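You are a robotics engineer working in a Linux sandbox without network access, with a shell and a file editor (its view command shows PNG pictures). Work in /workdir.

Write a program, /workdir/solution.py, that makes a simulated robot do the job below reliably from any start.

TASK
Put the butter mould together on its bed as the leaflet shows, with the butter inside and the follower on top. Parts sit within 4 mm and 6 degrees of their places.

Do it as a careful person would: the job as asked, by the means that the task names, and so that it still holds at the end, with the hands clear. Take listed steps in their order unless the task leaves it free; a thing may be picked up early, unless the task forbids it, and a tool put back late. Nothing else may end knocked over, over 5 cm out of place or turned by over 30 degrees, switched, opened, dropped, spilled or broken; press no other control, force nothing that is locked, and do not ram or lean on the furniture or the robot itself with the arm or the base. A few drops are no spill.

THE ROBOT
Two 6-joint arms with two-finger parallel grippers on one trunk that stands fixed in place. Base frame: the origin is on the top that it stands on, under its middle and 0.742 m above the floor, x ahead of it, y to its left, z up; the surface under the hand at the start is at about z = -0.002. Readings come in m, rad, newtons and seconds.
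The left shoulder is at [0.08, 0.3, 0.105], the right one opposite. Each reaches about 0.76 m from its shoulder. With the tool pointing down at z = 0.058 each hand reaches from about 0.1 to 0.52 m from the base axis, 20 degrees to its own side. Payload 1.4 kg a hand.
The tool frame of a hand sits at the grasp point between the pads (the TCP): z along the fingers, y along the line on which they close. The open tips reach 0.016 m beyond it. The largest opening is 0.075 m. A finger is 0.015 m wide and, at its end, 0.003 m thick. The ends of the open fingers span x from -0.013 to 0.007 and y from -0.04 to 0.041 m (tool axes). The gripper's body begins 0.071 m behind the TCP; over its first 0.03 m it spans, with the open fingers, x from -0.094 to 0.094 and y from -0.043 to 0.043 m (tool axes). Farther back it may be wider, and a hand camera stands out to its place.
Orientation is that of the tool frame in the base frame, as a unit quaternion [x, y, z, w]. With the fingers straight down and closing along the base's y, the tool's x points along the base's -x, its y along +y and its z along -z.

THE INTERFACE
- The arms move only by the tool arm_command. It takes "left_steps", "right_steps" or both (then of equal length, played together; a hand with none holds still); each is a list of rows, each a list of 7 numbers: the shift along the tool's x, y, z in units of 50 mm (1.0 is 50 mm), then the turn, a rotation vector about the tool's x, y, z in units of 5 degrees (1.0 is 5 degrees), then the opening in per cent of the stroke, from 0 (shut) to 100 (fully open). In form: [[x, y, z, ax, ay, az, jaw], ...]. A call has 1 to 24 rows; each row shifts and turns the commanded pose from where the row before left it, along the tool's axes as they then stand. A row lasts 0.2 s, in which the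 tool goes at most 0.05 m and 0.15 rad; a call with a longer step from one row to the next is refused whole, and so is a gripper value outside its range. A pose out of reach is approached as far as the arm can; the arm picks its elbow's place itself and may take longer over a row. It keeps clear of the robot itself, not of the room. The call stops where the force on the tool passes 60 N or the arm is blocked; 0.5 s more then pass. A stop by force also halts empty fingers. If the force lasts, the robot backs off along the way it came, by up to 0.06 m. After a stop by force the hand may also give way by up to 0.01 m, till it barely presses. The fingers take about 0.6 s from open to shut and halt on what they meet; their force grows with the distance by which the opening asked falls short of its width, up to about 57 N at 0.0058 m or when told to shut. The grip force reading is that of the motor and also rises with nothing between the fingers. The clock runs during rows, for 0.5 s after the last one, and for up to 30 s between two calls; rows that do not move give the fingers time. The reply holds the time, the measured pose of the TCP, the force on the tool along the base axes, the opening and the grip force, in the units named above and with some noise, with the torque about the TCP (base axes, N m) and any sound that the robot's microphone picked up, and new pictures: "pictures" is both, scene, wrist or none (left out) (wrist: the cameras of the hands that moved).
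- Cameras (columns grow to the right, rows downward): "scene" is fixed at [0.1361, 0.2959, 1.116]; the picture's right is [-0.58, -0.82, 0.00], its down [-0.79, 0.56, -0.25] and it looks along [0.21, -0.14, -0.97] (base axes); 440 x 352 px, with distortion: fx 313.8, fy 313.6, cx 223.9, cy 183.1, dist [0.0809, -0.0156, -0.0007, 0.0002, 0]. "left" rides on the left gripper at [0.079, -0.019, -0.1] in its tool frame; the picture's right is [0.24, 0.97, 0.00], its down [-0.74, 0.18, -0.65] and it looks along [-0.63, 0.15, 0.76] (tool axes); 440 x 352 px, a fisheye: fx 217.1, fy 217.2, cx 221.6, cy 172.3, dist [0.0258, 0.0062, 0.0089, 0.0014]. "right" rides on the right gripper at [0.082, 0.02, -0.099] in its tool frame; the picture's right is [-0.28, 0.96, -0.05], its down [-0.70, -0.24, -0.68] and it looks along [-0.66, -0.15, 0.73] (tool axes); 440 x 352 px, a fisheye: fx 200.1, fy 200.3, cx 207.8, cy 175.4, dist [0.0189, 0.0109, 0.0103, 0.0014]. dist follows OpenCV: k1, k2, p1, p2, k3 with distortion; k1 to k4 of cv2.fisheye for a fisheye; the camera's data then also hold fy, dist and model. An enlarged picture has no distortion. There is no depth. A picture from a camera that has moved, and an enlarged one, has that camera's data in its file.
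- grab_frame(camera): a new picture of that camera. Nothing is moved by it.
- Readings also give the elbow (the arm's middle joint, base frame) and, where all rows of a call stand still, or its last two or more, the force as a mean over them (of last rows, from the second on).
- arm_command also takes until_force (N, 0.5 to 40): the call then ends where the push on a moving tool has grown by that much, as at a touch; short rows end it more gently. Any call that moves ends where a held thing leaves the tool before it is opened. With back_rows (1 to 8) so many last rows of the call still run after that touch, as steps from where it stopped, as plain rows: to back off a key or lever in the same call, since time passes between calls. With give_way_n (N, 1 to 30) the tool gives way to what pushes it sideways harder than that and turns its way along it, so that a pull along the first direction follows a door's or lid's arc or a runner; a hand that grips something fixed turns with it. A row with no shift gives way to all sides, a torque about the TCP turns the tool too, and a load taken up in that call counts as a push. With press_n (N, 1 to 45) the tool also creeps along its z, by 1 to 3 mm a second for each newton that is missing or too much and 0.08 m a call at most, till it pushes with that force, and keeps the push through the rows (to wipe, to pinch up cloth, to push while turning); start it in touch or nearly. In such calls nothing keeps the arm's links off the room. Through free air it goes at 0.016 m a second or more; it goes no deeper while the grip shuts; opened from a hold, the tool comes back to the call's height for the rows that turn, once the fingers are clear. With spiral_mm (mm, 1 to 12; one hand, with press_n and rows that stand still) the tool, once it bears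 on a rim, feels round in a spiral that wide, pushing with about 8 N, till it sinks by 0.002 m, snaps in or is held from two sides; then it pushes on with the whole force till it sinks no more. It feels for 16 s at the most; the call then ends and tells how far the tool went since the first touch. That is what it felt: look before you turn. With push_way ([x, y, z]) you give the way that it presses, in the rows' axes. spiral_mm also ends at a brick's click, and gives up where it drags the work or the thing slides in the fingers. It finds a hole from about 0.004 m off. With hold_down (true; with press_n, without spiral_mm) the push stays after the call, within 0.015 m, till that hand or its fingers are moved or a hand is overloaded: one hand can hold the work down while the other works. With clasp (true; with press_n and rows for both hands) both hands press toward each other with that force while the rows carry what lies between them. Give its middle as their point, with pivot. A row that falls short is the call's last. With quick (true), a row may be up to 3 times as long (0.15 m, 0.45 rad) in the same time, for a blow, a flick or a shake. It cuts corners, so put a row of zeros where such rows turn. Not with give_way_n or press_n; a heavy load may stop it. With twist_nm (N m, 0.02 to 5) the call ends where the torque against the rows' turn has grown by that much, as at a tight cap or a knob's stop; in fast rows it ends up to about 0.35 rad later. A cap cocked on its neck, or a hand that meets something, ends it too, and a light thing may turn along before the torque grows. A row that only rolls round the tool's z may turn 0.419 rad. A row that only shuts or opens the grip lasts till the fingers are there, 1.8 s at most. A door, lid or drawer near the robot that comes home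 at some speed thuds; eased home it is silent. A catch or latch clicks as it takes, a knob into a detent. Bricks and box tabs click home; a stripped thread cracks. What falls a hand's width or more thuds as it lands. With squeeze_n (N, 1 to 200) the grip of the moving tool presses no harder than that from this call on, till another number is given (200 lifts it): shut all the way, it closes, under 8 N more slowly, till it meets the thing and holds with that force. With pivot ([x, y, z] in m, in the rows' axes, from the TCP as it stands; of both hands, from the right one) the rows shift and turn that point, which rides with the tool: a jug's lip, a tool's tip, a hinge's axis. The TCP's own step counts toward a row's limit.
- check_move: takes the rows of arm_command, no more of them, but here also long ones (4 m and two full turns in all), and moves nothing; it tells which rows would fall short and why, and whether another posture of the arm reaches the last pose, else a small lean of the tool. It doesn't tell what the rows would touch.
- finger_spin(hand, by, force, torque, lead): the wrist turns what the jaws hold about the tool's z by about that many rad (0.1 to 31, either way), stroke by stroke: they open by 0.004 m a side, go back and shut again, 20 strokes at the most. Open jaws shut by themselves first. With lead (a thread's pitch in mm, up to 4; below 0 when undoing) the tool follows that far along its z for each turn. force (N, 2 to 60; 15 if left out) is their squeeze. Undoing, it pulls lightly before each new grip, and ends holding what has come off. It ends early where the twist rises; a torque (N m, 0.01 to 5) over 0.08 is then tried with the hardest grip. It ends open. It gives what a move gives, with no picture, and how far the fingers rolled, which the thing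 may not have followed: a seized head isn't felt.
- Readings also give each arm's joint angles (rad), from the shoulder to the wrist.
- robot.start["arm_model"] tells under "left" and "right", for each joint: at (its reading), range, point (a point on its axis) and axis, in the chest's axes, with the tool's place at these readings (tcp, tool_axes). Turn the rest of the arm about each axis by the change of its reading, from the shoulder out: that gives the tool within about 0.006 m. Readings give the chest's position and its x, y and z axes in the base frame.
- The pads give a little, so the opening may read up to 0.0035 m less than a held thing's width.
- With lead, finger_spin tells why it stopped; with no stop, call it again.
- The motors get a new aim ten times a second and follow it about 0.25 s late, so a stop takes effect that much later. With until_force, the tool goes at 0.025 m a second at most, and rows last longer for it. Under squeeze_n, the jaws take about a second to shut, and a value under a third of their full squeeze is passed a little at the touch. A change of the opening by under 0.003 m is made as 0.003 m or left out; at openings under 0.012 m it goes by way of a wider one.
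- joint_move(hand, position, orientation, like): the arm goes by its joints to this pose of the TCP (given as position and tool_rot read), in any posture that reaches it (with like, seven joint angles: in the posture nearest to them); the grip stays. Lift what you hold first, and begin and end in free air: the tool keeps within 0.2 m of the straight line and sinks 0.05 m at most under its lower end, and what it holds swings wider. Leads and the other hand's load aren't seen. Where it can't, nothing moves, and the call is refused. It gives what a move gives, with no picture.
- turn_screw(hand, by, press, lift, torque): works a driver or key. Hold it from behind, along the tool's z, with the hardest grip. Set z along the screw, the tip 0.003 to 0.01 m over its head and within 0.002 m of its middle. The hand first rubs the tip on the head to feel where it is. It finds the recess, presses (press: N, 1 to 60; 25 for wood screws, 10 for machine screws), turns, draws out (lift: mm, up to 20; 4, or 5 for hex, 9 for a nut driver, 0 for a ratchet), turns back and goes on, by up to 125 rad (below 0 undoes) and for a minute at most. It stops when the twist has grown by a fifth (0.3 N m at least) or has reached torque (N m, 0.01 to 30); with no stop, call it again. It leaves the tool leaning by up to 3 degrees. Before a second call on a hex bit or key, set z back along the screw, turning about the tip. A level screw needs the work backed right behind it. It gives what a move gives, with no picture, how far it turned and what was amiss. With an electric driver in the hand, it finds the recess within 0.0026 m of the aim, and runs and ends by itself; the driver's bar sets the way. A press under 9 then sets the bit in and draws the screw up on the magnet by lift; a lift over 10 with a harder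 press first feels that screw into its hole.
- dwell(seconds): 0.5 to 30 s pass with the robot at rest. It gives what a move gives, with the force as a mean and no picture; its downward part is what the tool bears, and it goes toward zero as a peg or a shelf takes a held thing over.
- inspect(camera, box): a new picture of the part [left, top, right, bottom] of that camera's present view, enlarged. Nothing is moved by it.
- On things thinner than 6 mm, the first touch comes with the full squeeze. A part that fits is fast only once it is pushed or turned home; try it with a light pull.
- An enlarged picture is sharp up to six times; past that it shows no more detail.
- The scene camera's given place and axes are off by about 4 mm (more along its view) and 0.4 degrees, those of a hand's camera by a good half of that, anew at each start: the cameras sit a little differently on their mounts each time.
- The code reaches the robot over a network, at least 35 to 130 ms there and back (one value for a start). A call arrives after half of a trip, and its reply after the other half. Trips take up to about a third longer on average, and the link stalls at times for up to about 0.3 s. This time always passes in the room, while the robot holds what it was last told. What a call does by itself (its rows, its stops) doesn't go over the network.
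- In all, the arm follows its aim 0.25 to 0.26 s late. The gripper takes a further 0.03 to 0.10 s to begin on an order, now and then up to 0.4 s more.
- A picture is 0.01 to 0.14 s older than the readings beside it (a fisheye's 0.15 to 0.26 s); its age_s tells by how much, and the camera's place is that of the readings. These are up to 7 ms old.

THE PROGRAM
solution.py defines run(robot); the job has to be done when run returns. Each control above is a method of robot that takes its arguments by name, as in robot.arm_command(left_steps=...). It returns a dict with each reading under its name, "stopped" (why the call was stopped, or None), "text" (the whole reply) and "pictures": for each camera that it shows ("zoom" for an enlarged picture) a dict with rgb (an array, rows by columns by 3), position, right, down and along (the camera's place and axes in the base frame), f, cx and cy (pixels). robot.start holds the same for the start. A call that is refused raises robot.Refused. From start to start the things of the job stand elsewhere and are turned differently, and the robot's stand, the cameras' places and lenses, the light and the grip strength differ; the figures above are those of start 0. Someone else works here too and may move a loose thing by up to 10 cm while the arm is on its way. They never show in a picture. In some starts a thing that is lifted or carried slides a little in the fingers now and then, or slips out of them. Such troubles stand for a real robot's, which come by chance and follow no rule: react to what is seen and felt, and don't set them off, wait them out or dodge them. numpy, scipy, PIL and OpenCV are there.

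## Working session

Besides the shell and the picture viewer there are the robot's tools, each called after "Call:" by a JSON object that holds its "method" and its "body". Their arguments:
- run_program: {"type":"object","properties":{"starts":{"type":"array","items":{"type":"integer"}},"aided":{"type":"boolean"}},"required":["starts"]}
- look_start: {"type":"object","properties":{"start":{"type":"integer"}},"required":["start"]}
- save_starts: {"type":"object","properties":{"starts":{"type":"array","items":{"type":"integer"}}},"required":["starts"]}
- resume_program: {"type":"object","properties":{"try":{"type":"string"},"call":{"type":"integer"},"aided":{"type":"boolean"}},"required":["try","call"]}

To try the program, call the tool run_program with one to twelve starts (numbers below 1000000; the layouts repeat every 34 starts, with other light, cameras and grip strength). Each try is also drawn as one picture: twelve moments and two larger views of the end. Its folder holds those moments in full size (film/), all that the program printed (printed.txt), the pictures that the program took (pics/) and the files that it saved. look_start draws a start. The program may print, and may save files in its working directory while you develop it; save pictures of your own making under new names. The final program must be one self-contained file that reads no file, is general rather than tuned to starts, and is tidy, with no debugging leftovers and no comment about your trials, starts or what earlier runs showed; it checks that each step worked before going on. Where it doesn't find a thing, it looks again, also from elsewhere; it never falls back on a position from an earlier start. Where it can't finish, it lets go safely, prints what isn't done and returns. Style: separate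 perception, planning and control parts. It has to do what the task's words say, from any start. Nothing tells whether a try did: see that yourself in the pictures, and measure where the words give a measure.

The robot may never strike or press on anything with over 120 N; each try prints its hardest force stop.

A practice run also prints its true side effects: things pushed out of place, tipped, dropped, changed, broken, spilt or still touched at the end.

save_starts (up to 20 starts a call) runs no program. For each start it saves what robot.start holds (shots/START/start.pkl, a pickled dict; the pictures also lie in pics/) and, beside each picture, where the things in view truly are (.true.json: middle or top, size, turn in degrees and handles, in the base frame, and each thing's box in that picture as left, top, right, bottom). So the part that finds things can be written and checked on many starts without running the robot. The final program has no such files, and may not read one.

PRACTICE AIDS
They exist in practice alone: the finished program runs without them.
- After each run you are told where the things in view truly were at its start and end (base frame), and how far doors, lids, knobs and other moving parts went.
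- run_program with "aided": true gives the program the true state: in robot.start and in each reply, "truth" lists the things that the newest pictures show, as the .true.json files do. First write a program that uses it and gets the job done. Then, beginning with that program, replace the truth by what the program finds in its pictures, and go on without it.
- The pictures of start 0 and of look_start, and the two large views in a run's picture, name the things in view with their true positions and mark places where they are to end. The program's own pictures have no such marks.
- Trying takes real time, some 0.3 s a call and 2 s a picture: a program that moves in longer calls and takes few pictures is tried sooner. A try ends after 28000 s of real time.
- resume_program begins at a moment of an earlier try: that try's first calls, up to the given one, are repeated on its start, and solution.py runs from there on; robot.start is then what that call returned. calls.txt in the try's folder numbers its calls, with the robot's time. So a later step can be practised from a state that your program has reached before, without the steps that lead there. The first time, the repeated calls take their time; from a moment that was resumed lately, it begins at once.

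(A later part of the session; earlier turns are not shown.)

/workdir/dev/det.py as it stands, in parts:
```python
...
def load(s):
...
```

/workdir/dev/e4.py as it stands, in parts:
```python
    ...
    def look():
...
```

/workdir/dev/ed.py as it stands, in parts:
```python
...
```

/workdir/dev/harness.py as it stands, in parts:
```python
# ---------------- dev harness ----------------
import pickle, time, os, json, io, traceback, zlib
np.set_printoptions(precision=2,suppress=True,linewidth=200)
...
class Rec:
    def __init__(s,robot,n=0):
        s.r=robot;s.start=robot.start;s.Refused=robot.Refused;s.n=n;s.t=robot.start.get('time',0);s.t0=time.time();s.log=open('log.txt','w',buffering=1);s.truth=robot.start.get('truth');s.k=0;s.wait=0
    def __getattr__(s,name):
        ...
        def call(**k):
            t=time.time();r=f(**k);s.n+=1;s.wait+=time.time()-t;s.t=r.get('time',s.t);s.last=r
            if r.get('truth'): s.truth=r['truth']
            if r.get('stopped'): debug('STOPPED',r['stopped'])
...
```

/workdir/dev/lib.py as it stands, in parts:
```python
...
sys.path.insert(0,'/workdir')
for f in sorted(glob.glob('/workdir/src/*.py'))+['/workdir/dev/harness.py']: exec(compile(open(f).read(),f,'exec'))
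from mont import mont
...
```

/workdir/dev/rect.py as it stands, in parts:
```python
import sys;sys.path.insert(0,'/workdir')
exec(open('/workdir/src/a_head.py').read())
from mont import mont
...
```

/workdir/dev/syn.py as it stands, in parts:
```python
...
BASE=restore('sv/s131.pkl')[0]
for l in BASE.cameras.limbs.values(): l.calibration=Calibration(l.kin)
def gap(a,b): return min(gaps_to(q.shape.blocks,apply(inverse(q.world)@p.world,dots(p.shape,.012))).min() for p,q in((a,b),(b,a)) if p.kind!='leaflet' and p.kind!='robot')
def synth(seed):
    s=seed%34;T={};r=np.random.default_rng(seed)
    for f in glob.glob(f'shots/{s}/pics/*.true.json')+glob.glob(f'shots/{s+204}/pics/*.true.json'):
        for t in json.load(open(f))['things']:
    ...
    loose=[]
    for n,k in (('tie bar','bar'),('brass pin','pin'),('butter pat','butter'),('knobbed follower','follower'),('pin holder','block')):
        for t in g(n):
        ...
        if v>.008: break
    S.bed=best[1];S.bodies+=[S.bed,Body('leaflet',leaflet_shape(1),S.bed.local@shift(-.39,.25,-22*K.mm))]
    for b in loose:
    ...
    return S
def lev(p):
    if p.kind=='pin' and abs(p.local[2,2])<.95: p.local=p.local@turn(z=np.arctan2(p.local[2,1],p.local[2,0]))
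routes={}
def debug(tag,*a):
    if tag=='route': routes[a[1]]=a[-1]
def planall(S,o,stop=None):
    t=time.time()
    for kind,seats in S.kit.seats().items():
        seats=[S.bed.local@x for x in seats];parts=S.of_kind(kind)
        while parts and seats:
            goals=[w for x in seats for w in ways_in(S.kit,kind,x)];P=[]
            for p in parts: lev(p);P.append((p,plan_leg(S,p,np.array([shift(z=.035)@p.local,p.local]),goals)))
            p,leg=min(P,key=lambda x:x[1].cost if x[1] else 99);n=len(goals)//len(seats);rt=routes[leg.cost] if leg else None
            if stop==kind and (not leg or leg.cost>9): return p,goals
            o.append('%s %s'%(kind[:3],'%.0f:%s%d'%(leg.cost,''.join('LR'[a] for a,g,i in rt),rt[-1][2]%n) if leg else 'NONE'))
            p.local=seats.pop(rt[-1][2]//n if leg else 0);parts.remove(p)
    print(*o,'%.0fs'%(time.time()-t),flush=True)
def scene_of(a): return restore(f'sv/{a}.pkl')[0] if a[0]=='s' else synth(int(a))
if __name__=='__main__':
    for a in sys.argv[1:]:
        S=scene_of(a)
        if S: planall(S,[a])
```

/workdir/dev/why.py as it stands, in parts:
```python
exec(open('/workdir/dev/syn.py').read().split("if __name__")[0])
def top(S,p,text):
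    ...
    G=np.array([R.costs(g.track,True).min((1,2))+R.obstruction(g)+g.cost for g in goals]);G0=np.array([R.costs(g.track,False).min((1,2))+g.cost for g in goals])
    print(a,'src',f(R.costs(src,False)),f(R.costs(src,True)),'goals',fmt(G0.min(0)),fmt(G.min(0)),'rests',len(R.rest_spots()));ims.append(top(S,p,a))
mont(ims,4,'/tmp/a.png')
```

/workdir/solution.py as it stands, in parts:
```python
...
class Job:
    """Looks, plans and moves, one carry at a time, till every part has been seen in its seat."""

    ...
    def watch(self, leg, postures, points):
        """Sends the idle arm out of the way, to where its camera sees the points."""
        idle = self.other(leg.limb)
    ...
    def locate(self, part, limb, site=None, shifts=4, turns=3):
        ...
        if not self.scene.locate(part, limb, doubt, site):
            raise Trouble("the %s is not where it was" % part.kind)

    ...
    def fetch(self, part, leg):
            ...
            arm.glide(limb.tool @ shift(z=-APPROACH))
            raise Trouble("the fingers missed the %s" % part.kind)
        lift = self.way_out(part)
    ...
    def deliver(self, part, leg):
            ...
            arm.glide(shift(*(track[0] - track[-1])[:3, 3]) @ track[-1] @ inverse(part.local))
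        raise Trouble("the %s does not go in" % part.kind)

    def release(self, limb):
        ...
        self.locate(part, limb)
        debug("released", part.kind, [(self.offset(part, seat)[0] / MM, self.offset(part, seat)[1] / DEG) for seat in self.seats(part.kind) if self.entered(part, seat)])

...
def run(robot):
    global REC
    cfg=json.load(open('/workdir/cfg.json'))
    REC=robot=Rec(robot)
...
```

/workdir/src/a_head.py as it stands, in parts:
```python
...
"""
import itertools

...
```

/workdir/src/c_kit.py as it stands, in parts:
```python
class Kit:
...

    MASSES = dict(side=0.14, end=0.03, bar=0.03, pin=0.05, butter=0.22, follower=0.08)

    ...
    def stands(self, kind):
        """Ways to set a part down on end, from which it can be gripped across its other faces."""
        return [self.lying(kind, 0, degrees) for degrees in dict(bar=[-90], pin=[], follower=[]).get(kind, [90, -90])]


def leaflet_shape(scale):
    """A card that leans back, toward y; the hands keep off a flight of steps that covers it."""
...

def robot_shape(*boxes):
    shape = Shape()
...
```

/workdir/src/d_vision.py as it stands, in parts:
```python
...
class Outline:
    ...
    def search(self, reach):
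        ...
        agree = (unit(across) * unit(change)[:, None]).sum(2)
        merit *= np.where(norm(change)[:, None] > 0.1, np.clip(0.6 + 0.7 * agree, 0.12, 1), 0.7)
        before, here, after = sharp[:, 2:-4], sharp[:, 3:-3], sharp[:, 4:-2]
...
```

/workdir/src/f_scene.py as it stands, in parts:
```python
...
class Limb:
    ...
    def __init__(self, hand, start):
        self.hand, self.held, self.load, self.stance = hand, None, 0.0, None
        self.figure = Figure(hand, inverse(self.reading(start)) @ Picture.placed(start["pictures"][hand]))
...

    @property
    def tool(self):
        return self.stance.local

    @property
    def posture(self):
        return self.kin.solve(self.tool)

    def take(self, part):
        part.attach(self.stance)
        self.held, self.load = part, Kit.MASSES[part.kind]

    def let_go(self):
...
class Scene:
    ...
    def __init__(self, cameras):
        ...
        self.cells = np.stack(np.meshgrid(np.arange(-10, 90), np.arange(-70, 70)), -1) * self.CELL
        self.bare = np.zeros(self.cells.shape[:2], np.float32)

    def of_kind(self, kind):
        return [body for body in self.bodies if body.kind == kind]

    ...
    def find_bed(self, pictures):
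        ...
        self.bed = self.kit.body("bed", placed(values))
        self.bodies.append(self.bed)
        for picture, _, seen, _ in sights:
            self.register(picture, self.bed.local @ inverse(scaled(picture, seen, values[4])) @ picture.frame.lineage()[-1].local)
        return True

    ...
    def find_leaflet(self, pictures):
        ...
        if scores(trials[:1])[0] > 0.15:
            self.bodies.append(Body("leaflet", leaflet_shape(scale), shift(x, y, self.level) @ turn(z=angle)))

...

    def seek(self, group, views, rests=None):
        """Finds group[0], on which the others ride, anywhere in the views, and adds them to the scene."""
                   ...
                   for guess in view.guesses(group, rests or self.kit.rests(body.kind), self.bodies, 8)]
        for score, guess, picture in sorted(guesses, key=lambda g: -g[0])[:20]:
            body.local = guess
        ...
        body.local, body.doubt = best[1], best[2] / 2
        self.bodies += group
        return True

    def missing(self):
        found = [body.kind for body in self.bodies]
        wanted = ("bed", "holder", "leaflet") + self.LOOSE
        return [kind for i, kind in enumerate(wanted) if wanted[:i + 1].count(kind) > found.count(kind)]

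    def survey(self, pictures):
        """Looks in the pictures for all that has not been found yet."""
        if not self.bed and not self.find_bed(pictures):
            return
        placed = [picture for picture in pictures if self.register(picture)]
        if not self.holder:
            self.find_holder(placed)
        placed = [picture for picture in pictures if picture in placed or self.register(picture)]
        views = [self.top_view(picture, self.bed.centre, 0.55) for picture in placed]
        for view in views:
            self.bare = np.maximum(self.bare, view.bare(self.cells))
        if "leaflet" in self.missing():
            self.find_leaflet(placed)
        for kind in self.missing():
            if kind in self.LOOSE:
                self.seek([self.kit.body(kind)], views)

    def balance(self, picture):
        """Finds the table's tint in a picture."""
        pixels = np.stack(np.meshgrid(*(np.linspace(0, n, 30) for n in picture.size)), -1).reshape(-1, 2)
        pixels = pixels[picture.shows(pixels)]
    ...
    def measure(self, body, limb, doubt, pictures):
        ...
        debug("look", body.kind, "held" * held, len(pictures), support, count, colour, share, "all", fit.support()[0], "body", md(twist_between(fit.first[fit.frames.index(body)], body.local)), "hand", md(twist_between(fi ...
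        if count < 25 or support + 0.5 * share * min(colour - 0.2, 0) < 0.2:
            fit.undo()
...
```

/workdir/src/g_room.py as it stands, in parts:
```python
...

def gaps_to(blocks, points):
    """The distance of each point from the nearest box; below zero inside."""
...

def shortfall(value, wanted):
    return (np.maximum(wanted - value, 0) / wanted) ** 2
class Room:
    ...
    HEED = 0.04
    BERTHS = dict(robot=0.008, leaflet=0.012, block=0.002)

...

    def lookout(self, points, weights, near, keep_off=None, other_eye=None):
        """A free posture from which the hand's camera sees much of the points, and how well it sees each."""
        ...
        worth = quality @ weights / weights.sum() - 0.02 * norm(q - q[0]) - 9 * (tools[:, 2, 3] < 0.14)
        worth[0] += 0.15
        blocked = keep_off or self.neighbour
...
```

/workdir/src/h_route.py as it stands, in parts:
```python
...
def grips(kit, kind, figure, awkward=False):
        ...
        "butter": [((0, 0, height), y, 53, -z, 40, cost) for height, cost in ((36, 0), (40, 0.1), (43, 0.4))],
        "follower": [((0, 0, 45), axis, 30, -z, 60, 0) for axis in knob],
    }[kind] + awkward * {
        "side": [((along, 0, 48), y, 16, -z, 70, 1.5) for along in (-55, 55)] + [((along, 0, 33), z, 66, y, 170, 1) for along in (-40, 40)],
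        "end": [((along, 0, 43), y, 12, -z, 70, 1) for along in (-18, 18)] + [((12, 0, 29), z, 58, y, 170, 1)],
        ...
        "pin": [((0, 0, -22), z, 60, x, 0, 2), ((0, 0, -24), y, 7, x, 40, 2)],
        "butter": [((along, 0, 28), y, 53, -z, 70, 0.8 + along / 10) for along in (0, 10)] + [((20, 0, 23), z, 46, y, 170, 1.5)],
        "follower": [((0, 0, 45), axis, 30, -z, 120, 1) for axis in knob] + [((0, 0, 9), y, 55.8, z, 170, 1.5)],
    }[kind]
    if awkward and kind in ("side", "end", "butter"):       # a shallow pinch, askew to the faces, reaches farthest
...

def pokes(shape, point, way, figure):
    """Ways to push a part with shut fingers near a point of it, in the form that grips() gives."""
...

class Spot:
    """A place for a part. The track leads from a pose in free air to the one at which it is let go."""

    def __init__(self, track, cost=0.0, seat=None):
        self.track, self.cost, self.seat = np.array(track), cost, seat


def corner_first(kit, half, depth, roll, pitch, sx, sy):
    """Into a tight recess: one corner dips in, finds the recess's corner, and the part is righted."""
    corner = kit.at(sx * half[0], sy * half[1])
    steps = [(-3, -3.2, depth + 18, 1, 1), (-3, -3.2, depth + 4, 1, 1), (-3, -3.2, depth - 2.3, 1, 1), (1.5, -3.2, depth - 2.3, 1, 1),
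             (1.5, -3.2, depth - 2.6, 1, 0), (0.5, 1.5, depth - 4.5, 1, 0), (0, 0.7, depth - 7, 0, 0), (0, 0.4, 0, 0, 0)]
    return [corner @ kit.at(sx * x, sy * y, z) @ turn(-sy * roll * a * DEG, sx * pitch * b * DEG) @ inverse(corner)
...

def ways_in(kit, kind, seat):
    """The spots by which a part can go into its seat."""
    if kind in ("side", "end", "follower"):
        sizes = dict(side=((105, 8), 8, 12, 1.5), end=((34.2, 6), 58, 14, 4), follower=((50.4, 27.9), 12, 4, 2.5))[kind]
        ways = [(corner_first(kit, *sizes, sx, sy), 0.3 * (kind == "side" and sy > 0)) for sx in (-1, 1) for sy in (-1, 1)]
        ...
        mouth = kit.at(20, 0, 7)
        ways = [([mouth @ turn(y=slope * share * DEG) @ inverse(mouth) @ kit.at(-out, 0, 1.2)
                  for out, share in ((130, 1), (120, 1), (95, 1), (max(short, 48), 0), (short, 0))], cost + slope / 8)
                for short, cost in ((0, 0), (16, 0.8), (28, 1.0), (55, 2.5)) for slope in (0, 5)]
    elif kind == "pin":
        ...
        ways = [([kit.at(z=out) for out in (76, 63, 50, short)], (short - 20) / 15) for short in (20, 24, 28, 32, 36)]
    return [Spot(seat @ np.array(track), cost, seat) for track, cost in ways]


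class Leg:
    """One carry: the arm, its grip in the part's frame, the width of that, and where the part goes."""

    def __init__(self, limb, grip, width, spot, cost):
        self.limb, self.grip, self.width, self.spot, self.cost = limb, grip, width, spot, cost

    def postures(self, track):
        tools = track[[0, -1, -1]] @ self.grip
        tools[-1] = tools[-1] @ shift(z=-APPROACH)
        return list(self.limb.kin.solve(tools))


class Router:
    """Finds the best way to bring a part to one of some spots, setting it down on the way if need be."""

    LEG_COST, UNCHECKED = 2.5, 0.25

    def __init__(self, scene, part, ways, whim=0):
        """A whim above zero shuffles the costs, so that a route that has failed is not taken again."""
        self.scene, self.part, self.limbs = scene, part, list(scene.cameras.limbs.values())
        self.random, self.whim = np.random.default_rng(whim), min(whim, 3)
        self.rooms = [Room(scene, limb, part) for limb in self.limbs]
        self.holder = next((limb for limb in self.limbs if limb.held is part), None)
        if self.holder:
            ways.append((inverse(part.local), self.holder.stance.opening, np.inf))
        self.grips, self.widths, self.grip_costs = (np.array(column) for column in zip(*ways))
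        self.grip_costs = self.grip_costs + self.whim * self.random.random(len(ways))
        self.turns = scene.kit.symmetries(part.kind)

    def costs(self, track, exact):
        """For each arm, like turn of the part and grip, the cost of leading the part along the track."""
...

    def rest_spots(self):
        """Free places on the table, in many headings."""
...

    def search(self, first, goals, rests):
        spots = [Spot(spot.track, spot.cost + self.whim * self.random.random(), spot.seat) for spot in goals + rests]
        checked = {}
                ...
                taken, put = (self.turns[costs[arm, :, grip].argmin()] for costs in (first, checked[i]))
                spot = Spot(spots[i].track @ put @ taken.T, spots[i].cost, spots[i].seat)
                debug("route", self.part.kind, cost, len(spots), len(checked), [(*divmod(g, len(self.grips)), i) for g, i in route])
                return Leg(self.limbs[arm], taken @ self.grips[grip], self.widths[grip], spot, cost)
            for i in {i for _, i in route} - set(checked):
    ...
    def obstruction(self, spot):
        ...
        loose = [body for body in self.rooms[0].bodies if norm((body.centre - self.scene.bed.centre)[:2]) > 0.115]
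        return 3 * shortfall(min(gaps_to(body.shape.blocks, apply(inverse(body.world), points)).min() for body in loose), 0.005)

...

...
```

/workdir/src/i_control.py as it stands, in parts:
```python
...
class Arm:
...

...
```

View /tmp/a.png

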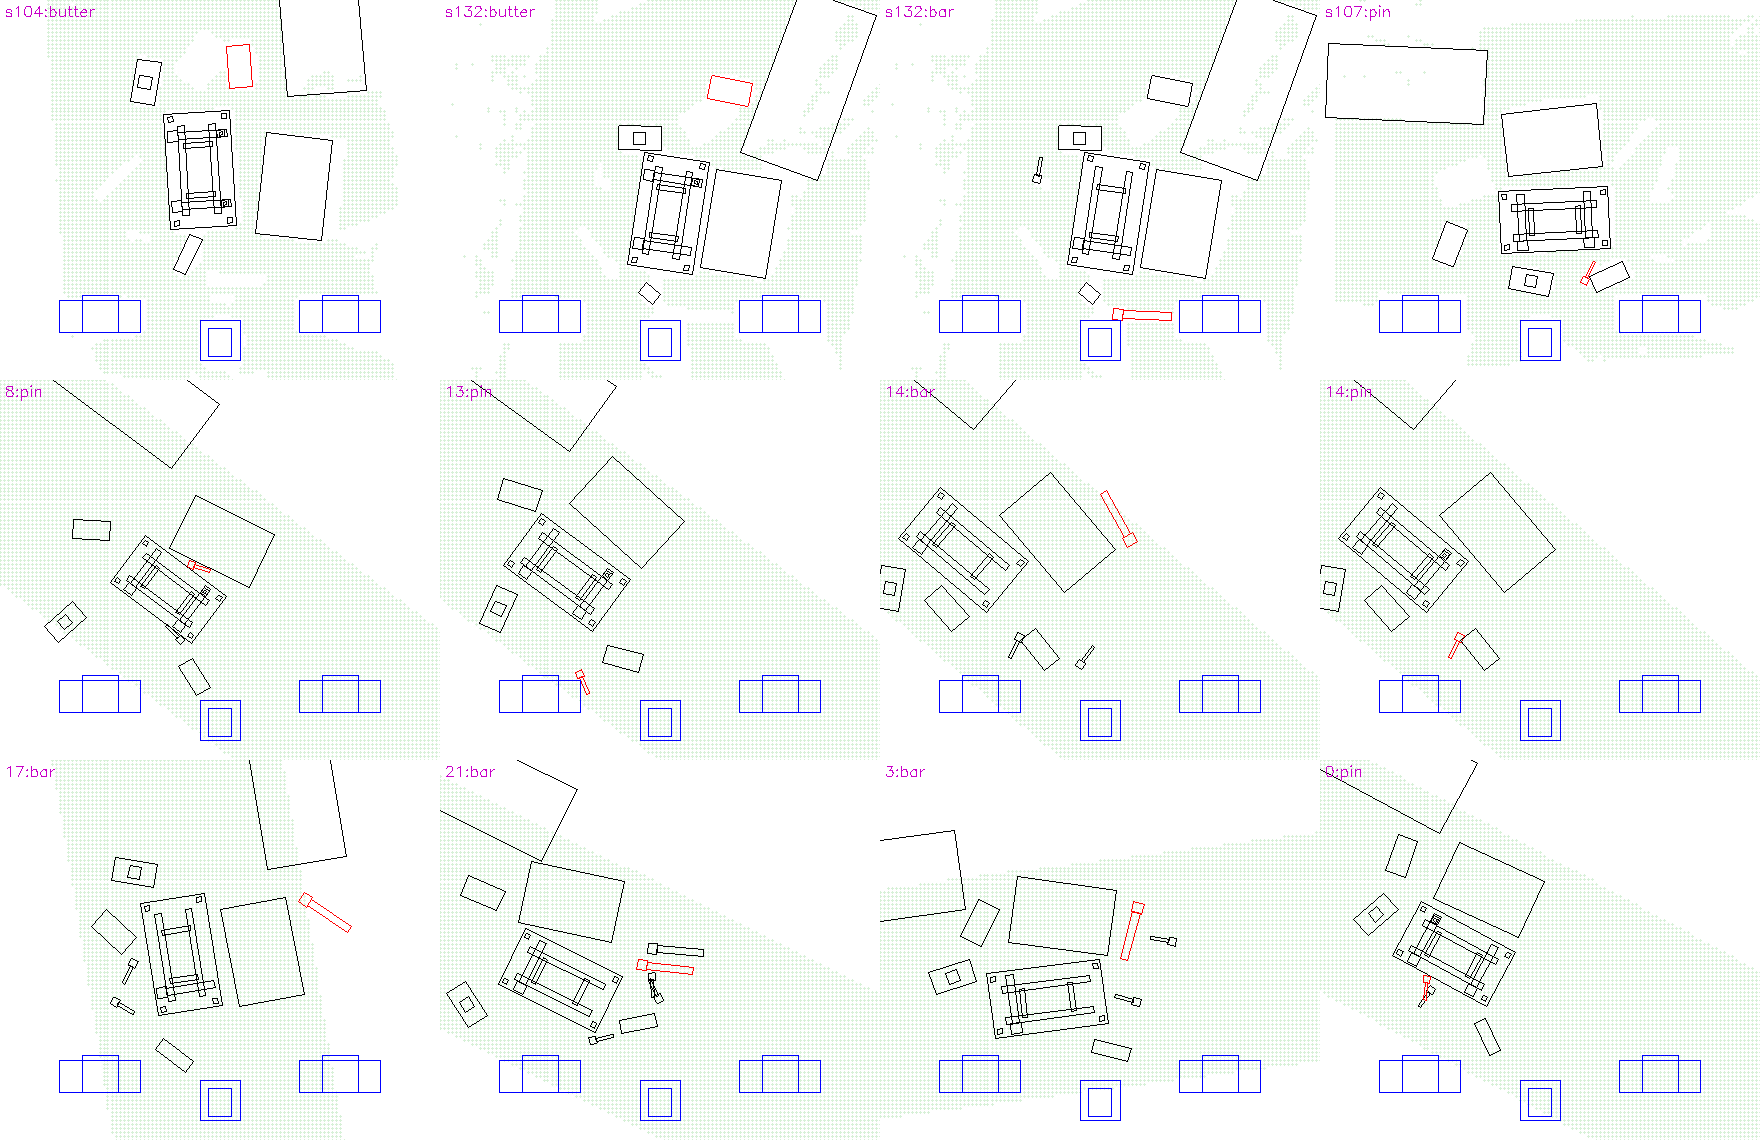

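```bash
cd /workdir && export OMP_NUM_THREADS=1 OPENBLAS_NUM_THREADS=1 && python - <<'E'
exec(open('/workdir/dev/ed.py').read())
# ---- kit
between('c_kit.py','def leaflet_shape','def robot_shape','''def leaflet(scale, foot):
    """A card that leans back, toward the y of its foot's pose, with the room for its prop behind it."""
    shape = Shape(scale, 6)
    shape.box([about(0, 420), (0, 2), (0, 306)], WHITE)
    return Body("leaflet", shape.finish([about(0, 424), (0, 110), (0, 308)]), foot @ turn(x=-30 * DEG))


''')
sub('c_kit.py','butter=0.22, follower=0.08)','butter=0.22, follower=0.08, block=0.08)')
sub('c_kit.py','dict(bar=[-90], pin=[], follower=[])','dict(bar=[-90], pin=[], follower=[], block=[])')
sub('f_scene.py','Body("leaflet", leaflet_shape(scale), shift(x, y, self.level) @ turn(z=angle))','leaflet(scale, shift(x, y, self.level) @ turn(z=angle))')
sub('g_room.py','dict(robot=0.008, leaflet=0.012, block=0.002)','dict(robot=0.003, leaflet=0.01)')
sub('d_vision.py','norm(change)[:, None] > 0.1,','norm(change)[:, None] > 0.25,')
# ---- scene
sub('f_scene.py','''        self.bare = np.zeros(self.cells.shape[:2], np.float32)
''','''        self.bare = np.zeros(self.cells.shape[:2], np.float32)
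        self.interest = np.zeros(self.bare.shape)       # how likely it is that something missing lies there
        self.lost = []
''')
sub('f_scene.py','''        self.bodies.append(self.bed)
''','''        self.bodies.append(self.bed)
        away = (self.cells - values[:2]) @ self.bed.local[:2, :2] - (0, 0.04)
        self.interest = np.exp(-((away / (0.48, 0.3)) ** 4).sum(-1))
''')
between('f_scene.py','    def seek(','        for score, guess','''    def seek(self, group, views):
        """Finds group[0], on which the others ride, anywhere in the views, and adds them to the scene."""
        body, best, tried = group[0], (0.1, None, None), []
        tilt = dict(butter=4, follower=4, pin=8).get(body.kind, 1)
        before = [old for old in self.lost if old.kind == body.kind]
        guesses = [(*guess, view.picture) for view in views
                   for guess in view.guesses(group, self.kit.rests(body.kind, bool(before)), self.bodies, 8)]
''')
sub('f_scene.py','''        self.bodies += group
        return True
''','''        self.bodies += group
        self.lost = [old for old in self.lost if old not in before[:1]]
        return True

    def lose(self, body):
        """Forgets where a thing is; it will be sought first round its last place."""
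        debug("LOST", body.kind, body.world)
        self.bodies.remove(body)
        self.lost.append(body)
        self.interest += 5 * np.exp(-(norm(self.cells - body.centre[:2]) / 0.14) ** 2)

    def blind_spots(self):
        """Points of the table on which something missing may lie, and weights that tell how likely that is."""
        points = np.pad(self.cells.reshape(-1, 2), ((0, 0), (0, 1)), constant_values=self.level + 0.008)
        weights = self.interest * (gaps_between(self.bodies + self.cameras.stand, points) > 0).reshape(self.bare.shape)
        weights = (weights ** 2 / (ndimage.uniform_filter(weights, 9) + 1e-9)).ravel()
        chosen, counts = np.unique(np.searchsorted(np.cumsum(weights), np.arange(0.5, 200) / 200 * weights.sum()), return_counts=True)
        return points[chosen], counts.astype(float)

    def note(self, view):
        """Keeps track of where the table has been seen, and how closely."""
        points, picture = np.pad(self.cells, ((0, 0), (0, 0), (0, 1)), constant_values=self.level + 0.008), view.picture
        bare, rays = view.bare(self.cells), points - view.eye
        hidden = cast(self.bodies + picture.robot, view.eye, rays.reshape(-1, 3))[0].reshape(bare.shape) > 1
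        closeness = np.minimum(0.3 / norm(rays), 1) ** 2 * picture.shows(picture.project(points))
        self.interest *= 1 - np.maximum(0.7 * bare ** 3, np.where(hidden, 0.25, 0.8) * closeness)
        self.bare = np.maximum(self.bare, bare)
''')
between('f_scene.py','    def missing(','    def balance','''    def missing(self):
        found = [body.kind for body in self.bodies]
        wanted = ("bed", "holder", "leaflet") + ("side", "side", "end", "end") * bool(self.holder) + self.LOOSE
        return [kind for i, kind in enumerate(wanted) if wanted[:i + 1].count(kind) > found.count(kind)]

    def survey(self, pictures):
        """Looks in the pictures for all that has not been found yet."""
        if not self.bed and not self.find_bed(pictures):
            return
        placed = [picture for picture in pictures if self.register(picture)]
        if not self.holder:
            self.find_holder(placed)
            placed = [picture for picture in pictures if picture in placed or self.register(picture)]
        placed = [picture for picture in pictures if picture in placed or np.trace(picture.frame.lineage()[-1].doubt) < 1e-3]
        views = [self.top_view(picture, self.bed.centre, 0.55) for picture in placed]
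        if "leaflet" in self.missing() and placed:
            self.find_leaflet(placed)
        for kind in self.missing():
            if kind in Kit.MASSES:
                self.seek([self.kit.body(kind)], views)
        for view in views:
            self.note(view)

''')
sub('f_scene.py','''        if count < 25 or support''','''        debug("marks", *["%s:%.2f/%d" % (m.kind[:3], *fit.support(m)) for m in marks])
        if count < 25 or support''')
# gaps_to / dots move to the shapes part
s=open('src/g_room.py').read();i=s.index('def gaps_to');j=s.index('def shortfall');blk=s[i:j];open('src/g_room.py','w').write(s[:i]+s[j:])
open('src/b_shapes.py','a').write('\n\n'+blk+'''def gaps_between(bodies, points):
    """The distance of each point from the nearest of the bodies."""
    return np.min([gaps_to(body.shape.blocks, apply(inverse(body.world), points)) for body in bodies], 0)
''')
# ---- routes
sub('h_route.py','''        "follower": [((0, 0, 45), axis, 30, -z, 60, 0) for axis in knob],
''','''        "follower": [((0, 0, 45), axis, 30, -z, 60, 0) for axis in knob],
        "block": [((along, 0, 0), axis, width, -x, 130, along / 50) for along in (0, 20) for axis, width in ((y, 44), (z, 32))],
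''')
sub('h_route.py','for along in (0, 10)] + [((20','for along in (0, 10, 20)] + [((20')
sub('h_route.py','''z, 170, 1.5)],
    }[kind]''','''z, 170, 1.5)],
    }.get(kind, [])''')
between('h_route.py','def pokes','class Spot','''def pokes(part, point, way, figure):
    """Ways to push a part with shut fingers near a point of it, in the form that grips() gives."""
    balls, found, level = figure.hand_balls(0.0), [], pose(part.local[:3, :3].T, point)
    for tilt, side, roll in itertools.product((0, 15, 30, 45, 58), range(0, 360, 30), range(0, 360, 45)):
        tool = level @ turn(z=side * DEG) @ turn(y=np.pi - tilt * DEG) @ turn(z=(roll - side) * DEG) @ shift(-0.002, 0, -0.013)
        for back in np.arange(0, 0.012, 0.0005) if tilt or not side else ():
            poke = shift(*(-back * way)) @ tool
            gaps = gaps_to(part.shape.blocks, apply(poke, balls[:, :3])) - balls[:, 3]
            if gaps.min() > 0:
                found += [(poke, 0.0, 100 * back)] * bool(balls[gaps < 0.004, 2].min(initial=0) > -0.03)
                break
    return found


''')
between('h_route.py','class Spot','def corner_first','''class Spot:
    """A place for a part. The track leads from a pose in free air to the one at which it is let go."""

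    def __init__(self, track, cost=0.0):
        self.track, self.cost = np.array(track), cost


def from_above(where, cost=0.0):
    return Spot([shift(z=0.04) @ where, shift(z=0.008) @ where, where], cost)


''')
sub('h_route.py','def corner_first(kit, half, depth, roll, pitch, sx, sy):','def corner_first(kit, half, depth, short, roll, pitch, sx, sy):')
sub('h_route.py','(0, 0.4, 0, 0, 0)]','(0, 0.4, short, 0, 0)]')
sub('h_route.py','dict(side=((105, 8), 8, 12, 1.5), end=((34.2, 6), 58, 14, 4), follower=((50.4, 27.9), 12, 4, 2.5))','dict(side=((105, 8), 8, 0, 12, 1.5), end=((34.2, 6), 58, 1, 14, 4), follower=((50.4, 27.9), 12, 2, 4, 2.5))')
sub('h_route.py','''def ways_in(kit, kind, seat):
    """The spots by which a part can go into its seat."""''','''def ways_in(kit, kind, seat, start=130):
    """The spots by which a part can go into its seat; a bar may start fewer mm out, if it is part way in."""''')
sub('h_route.py','kit.at(-out, 0, 1.2)','kit.at(-min(out, start), 0, 1.2)')
sub('h_route.py','''(28, 1.0), (55, 2.5)) for slope in (0, 5)]''','''(30, 1.0), (62, 5))
                for slope in ((0, 5) if start > 120 else (0,)) if short < max(start - 15, 1)]''')
sub('h_route.py','Spot(seat @ np.array(track), cost, seat)','Spot(seat @ np.array(track), cost)')
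between('h_route.py','class Leg:','    def costs','''class Leg:
    """One carry or push: the arm, its grip in the part's frame, the width of that, and where the part goes."""

    def __init__(self, part, limb, grip, width, spot, cost):
        self.part, self.limb, self.grip, self.width, self.spot, self.cost = part, limb, grip, width, spot, cost

    def postures(self, track):
        tools = track[[0, -1, -1]] @ self.grip
        tools[-1] = tools[-1] @ shift(z=-APPROACH)
        return list(self.limb.kin.solve(tools))


class Router:
    """Finds the best way to bring a part to one of some spots, setting it down on the way if need be."""

    LEG_COST, UNCHECKED = 2.5, 0.25

    def __init__(self, scene, part, ways, whim=0):
        """A whim above zero shuffles the costs, so that a route that has failed is not taken again."""
        self.scene, self.part, self.limbs = scene, part, list(scene.cameras.limbs.values())
        self.random, self.whim = np.random.default_rng(whim), min(whim, 3) / 2
        self.rooms = [Room(scene, limb, part) for limb in self.limbs]
        self.holder = next((limb for limb in self.limbs if limb.held is part), None)
        if self.holder:
            ways.append((inverse(part.local), self.holder.stance.opening, np.inf))
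        self.grips, self.widths, self.grip_costs = (np.array(column) for column in zip(*ways))
        self.grip_costs = self.grip_costs + self.whim * self.random.random(len(ways))
        self.turns = scene.kit.symmetries(part.kind) if self.widths.any() else np.eye(4)[None]

''')
between('h_route.py','    def rest_spots','    def search','''    def best(self, source, goals, rests=()):
        """The first leg of the cheapest route, or None; source is the track out of where the part lies."""
        first = np.full((2, len(self.turns), len(self.grips)), np.inf)
        if self.holder:
            first[self.limbs.index(self.holder), 0, -1] = 0
        else:
            first = self.costs(source, True) + self.grip_costs
        if not goals or np.isinf(first).all():
            return None
        leg = self.search(first, goals, [])
        if len(rests) and (not leg or leg.cost > first.min() + self.LEG_COST + 1):
            leg = self.search(first, goals, rest_spots(self.scene, self.part, rests, self.random)) or leg
        return leg

''')
sub('h_route.py','Spot(spot.track, spot.cost + self.whim * self.random.random(), spot.seat)','Spot(spot.track, spot.cost + self.whim * self.random.random())')
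sub('h_route.py','Spot(spots[i].track @ put @ taken.T, spots[i].cost, spots[i].seat)','Spot(spots[i].track @ put @ inverse(taken))')
sub('h_route.py','Leg(self.limbs[arm],','Leg(self.part, self.limbs[arm],')
sub('h_route.py','min(gaps_to(body.shape.blocks, apply(inverse(body.world), points)).min() for body in loose)','gaps_between(loose, points).min()')
between('h_route.py','def plan_leg',None,'''def rest_spots(scene, part, rests, random):
    """Free places on the table, in many headings; all ways of resting but the first cost extra."""
    room, spots = Room(scene, scene.cameras.limbs["left"], part), []
    cells = scene.cells[::3, ::3].reshape(-1, 2)
    cells = random.permutation(np.pad(cells[room.outside(cells) < -0.02], ((0, 0), (0, 1)), constant_values=scene.level))
    cells = cells[(gaps_between(room.bodies, cells) > 0.015) & scene.is_bare(cells)]
    for degrees, (rank, rest) in itertools.product(range(0, 360, 15), enumerate(rests)) if len(cells) else ():
        rest = turn(z=degrees * DEG) @ rest
        points = cells[:, None] + apply(rest, dots(part.shape))
        gap = gaps_between(room.bodies, points.reshape(-1, 3)).reshape(len(cells), -1).min(1)
        free = np.flatnonzero((gap > 0.012) & (scene.is_bare(points).mean(1) > 0.9) & (room.outside(points).max(1) < 0.02))
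        spots += [from_above(shift(*cells[i]) @ rest, 2 * (rank > 0) + shortfall(gap[i], 0.04)) for i in np.roll(free, degrees)[:24]]
    return spots


class Mould:
    """Tells how far the parts, as they were last seen, are in their seats."""

    def __init__(self, scene):
        self.scene = scene

    def seats(self, kind):
        return [self.scene.bed.local @ seat for seat in self.scene.kit.seats().get(kind, [])]

    def offset(self, part, seat):
        """The shift of a part's middle from its seat, in the seat's axes, and the angle between them."""
        turns = inverse(seat) @ part.world @ self.scene.kit.symmetries(part.kind)
        return apply(inverse(seat), part.centre) - part.shape.centre, lean(turns[0]) if part.kind == "pin" else norm(rotvec(turns)).min()

    def sits(self, part):
        return part.parent is None and any(norm(away) < 3 * MM and angle < 5 * DEG
                                           for away, angle in (self.offset(part, seat) for seat in self.seats(part.kind)))

    def entered(self, part):
        """The seat that a part is some way into and how far it is still out, or None and None."""
        way, depth = ((-1, 0, 0), 112) if part.kind == "bar" else (UP, dict(side=8, pin=42, follower=12).get(part.kind, 56))
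        for seat in self.seats(part.kind):
            away, angle = self.offset(part, seat)
            if angle < 16 * DEG and -5 * MM < away @ way < depth * self.scene.kit.mm and norm(np.cross(away, way)) < 9 * MM:
                return seat, away @ way
        return None, None

    def free_seats(self, part):
        """The seats for a part that no other has entered."""
        taken = [self.entered(other)[0] for other in self.scene.of_kind(part.kind) if other is not part]
        return [seat for seat in self.seats(part.kind) if not any(np.array_equal(seat, other) for other in taken)]

    def ways_in(self, part):
        kit, (seat, out) = self.scene.kit, self.entered(part)
        if part.kind == "bar" and seat is not None:
            return ways_in(kit, "bar", seat, out / kit.mm)
        return [spot for seat in self.free_seats(part) for spot in ways_in(kit, part.kind, seat)]

    def way_out(self, part):
        """The track by which a part comes free of where it is; a bar that is part way in stays there."""
        if part.kind == "pin" and abs(part.world[2, 2]) < 0.95:
            part.local = part.local @ turn(z=wrap(24 * np.arctan2(part.world[2, 1], part.world[2, 0])) / 24)
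        seat, out = self.entered(part)
        if seat is None:
            return np.array([shift(z=0.035) @ part.world, part.world])
        rise = 0 if part.kind == "bar" else self.ways_in(part)[0].track[0, 2, 3] - seat[2, 3] - out
        return np.array([shift(z=rise) @ part.world, part.world])

    def undone(self):
        return [kind for kind in self.scene.kit.seats() if sum(map(self.sits, self.scene.of_kind(kind))) < len(self.seats(kind))]


class Planner:
    """Chooses the next carry or push."""

    DEAR = 8.0      # a route that costs more is worth improving by other means

    def __init__(self, scene):
        self.scene, self.mould, self.whim = scene, Mould(scene), 0
        self.figure = scene.cameras.limbs["left"].figure

    def carry(self, part, goals, direct=False):
        """The first leg toward one of the goals; awkward grips are weighed only where the plain ones do badly."""
        kit, legs = self.scene.kit, []
        upright = abs(part.local[1, 2]) < 0.7 if part.parent else (part.local @ kit.symmetries(part.kind))[:, 2, 2].max() > 0.7
        rests = [] if direct else kit.rests(part.kind)[:1] + kit.stands(part.kind) * (not upright or self.whim > 2)
        for awkward in (False, True):
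            router = Router(self.scene, part, grips(kit, part.kind, self.figure, awkward), self.whim)
            legs.append(router.best(self.mould.way_out(part), goals, rests))
            if legs[-1] and legs[-1].cost < self.DEAR - 1:
                break
        return self.cheapest(legs)

    @staticmethod
    def cheapest(legs):
        return min(filter(None, legs), key=lambda leg: leg.cost, default=None)

    def push(self, part, point, way, track):
        """A leg that pushes a part, at one of its points and along one of its axes, through the poses of a track."""
        track = np.array([part.local @ shift(*(-0.008 * way))] * 2 + list(track))
        ways = pokes(part, point, way, self.figure)
        return Router(self.scene, part, ways, self.whim).best(track[:2], [Spot(track)]) if ways else None

    def push_home(self, part):
        seat, out = self.mould.entered(part)
        way = np.array([1.0, 0, 0]) if part.kind == "bar" else -UP * np.sign(part.local[2, 2])
        block = min(part.shape.blocks, key=lambda block: (way @ block).min())
        reach = out + (0 if part.kind in ("butter", "follower") else 2.5 * MM)
        track = [shift(*(seat[:3, 0] if part.kind == "bar" else -UP) * reach * share) @ part.local for share in (0.5, 1)]
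        return self.push(part, block.mean(1) - way * np.ptp(block, axis=1) / 2, way, track)

    def free_spots(self, part, away_from=(), rest=None):
        """Places on the table for a thing, by default the same way up as it is now."""
        if rest is None:
            rest = pose(part.world[:3, :3])
            rest = shift(*-apply(rest, part.shape.centre)[:2], -apply(rest, part.shape.corners)[:, 2].min()) @ rest
        spots = rest_spots(self.scene, part, [rest], np.random.default_rng(self.whim))
        for spot, place in itertools.product(spots, away_from):
            spot.cost += 40 * shortfall(norm(spot.track[-1, :2, 3] - place[:2]), 0.2)
        return spots

    def clearing(self, part, goals, cost):
        """A loose thing that is much in the way of a part's route, and spots for it; or None."""
        scene, mould = self.scene, self.mould
        places = [part.centre] + [apply(seat, (-0.09, 0, 0)) for seat in mould.seats("bar") if "bar" in mould.undone()]
        loose = [body for body in scene.bodies if body.kind in scene.LOOSE and body is not part and mould.entered(body)[0] is None]
        near = np.array([part.centre] + [goal.track[0, :3, 3] for goal in goals])
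        for other in sorted(loose, key=lambda body: gaps_between([body], near).min())[:3]:
            scene.bodies.remove(other)
            leg = self.carry(part, goals) if gaps_between([other], near).min() < 0.13 else None
            scene.bodies.append(other)
            if leg and leg.cost + 4 < cost:
                spots = self.free_spots(other, places)
                first = self.carry(other, spots, True)
                if first and first.cost + leg.cost + 4 * (1 + (other.kind == "block")) < cost:
                    return first, spots
        return None

    def shove(self, part, cost):
        """A push along the table after which a part is much easier to pick up; or None."""
        router, found = Router(self.scene, part, grips(self.scene.kit, part.kind, self.figure, True)), []
        room, points = router.rooms[0], dots(part.shape, 0.012)

        def pick_up(where):
            return (router.costs(np.array([shift(z=0.035) @ where, where]), True) + router.grip_costs).min()

        def crowded(track):
            return np.sum(np.maximum(0.002 - gaps_between(room.bodies, np.concatenate([apply(where, points) for where in track])), 0))

        worst = min(pick_up(part.local), cost) - 3
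        inertia = 0.7 * (norm((apply(part.local, points) - part.centre)[:, :2]) ** 2).mean()
        ways = [way for way in np.vstack([np.eye(3), -np.eye(3)]) if abs(part.local[2, :3] @ way) < 0.5 and worst > 0]
        for block, way, aside, length in itertools.product(part.shape.blocks, ways, (0, -0.38, 0.38), (0.02, 0.045)):
            point = block.mean(1) + (aside * np.cross(part.local[2, :3], way) - way / 2) * np.ptp(block, axis=1)
            lever, force = apply(part.local, point) - part.centre, unit(part.local[:3, :3] @ way * (1, 1, 0))
            spin = np.cross(lever, force)[2] / inertia + 1e-3
            hub = shift(*(part.centre + np.cross(UP, force) / spin))
            angle = length * spin / (1 + inertia * spin ** 2)
            track = [hub @ turn(z=angle * share) @ inverse(hub) @ part.local for share in (0.25, 0.5, 0.75, 1)]
            if abs(angle) < 0.8 and crowded(track) < 2 * crowded([part.local]) + 0.002 and pick_up(track[-1]) < worst:
                found.append((pick_up(track[-1]) + abs(angle), point, way, track))
        legs = []
        for after, point, way, track in sorted(found, key=lambda option: option[0])[:8]:
            leg = self.push(part, point, way, track)
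            if leg and leg.cost + after < worst + 2:
                leg.cost += after
                legs.append(leg)
        return self.cheapest(legs)
''')
E
cat > src/j_job.py <<'E'


# ======================================================================================
# The job
# ======================================================================================

class Hands:
    """What the two arms do together: look at things, and take, place and push them."""

    OVERVIEW = dict(right=[(0.2, -0.1, 1.3, 1.45, 0, 0), (0.45, -0.2, 1.25, 1.4, -0.55, 1.5)],
                    left=[(0.5, -0.1, 1.3, 1.45, 0, 0), (1.2, -0.25, 1.6, 1.4, 0.6, -1.85)])
    MORE_VIEWS = [("left", (-0.35, -0.1, 1.4, 1.4, 0.7, -1.15)), ("left", (0.5, -0.1, 1.4, 1.4, 0.6, -1.5)),
                  ("right", (0.9, -0.1, 1.35, 1.4, -0.6, 1.3)), ("left", (0.0, -0.2, 1.3, 1.2, 0.0, 0.0))]

    def __init__(self, robot):
        self.limbs = {hand: Limb(hand, robot.start) for hand in HANDS}
        self.arms = {limb: Arm(robot, limb, self.limbs) for limb in self.limbs.values()}
        self.cameras = Cameras(robot, self.limbs)
        self.scene = Scene(self.cameras)
        self.mould = Mould(self.scene)

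    def other(self, limb):
        return next(other for other in self.arms if other is not limb)

    def room(self, limb):
        other = self.other(limb)
        return Room(self.scene, limb, limb.held, Room(self.scene, other).bulk([other.posture], other.stance.opening, other.cargo))

    def travel(self, limb, posture):
        debug("travel", limb.hand, posture)
        self.arms[limb].travel(self.room(limb).path(posture, limb.stance.opening, limb.cargo), 0.8 if limb.held else 1.0)

    # ---- looking ----

    def survey(self):
        """The first look round, from high postures that are safe before anything is known."""
        scene, cameras = self.scene, self.cameras
        for hand, postures in self.OVERVIEW.items():
            self.arms[self.limbs[hand]].visit(postures)
            cameras.measure_mount(hand)
        points = area(scene.WORK_MIDDLE, scene.WORK_RADIUS, scene.level)
        pictures = [cameras.mosaic(name, points) for name in cameras.lenses]
        for hand, posture in self.MORE_VIEWS:
            self.arms[self.limbs[hand]].visit([posture])
            pictures.append(cameras.mosaic(hand, points))
            debug_save("survey", (scene, pictures), None)
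            scene.survey(pictures)
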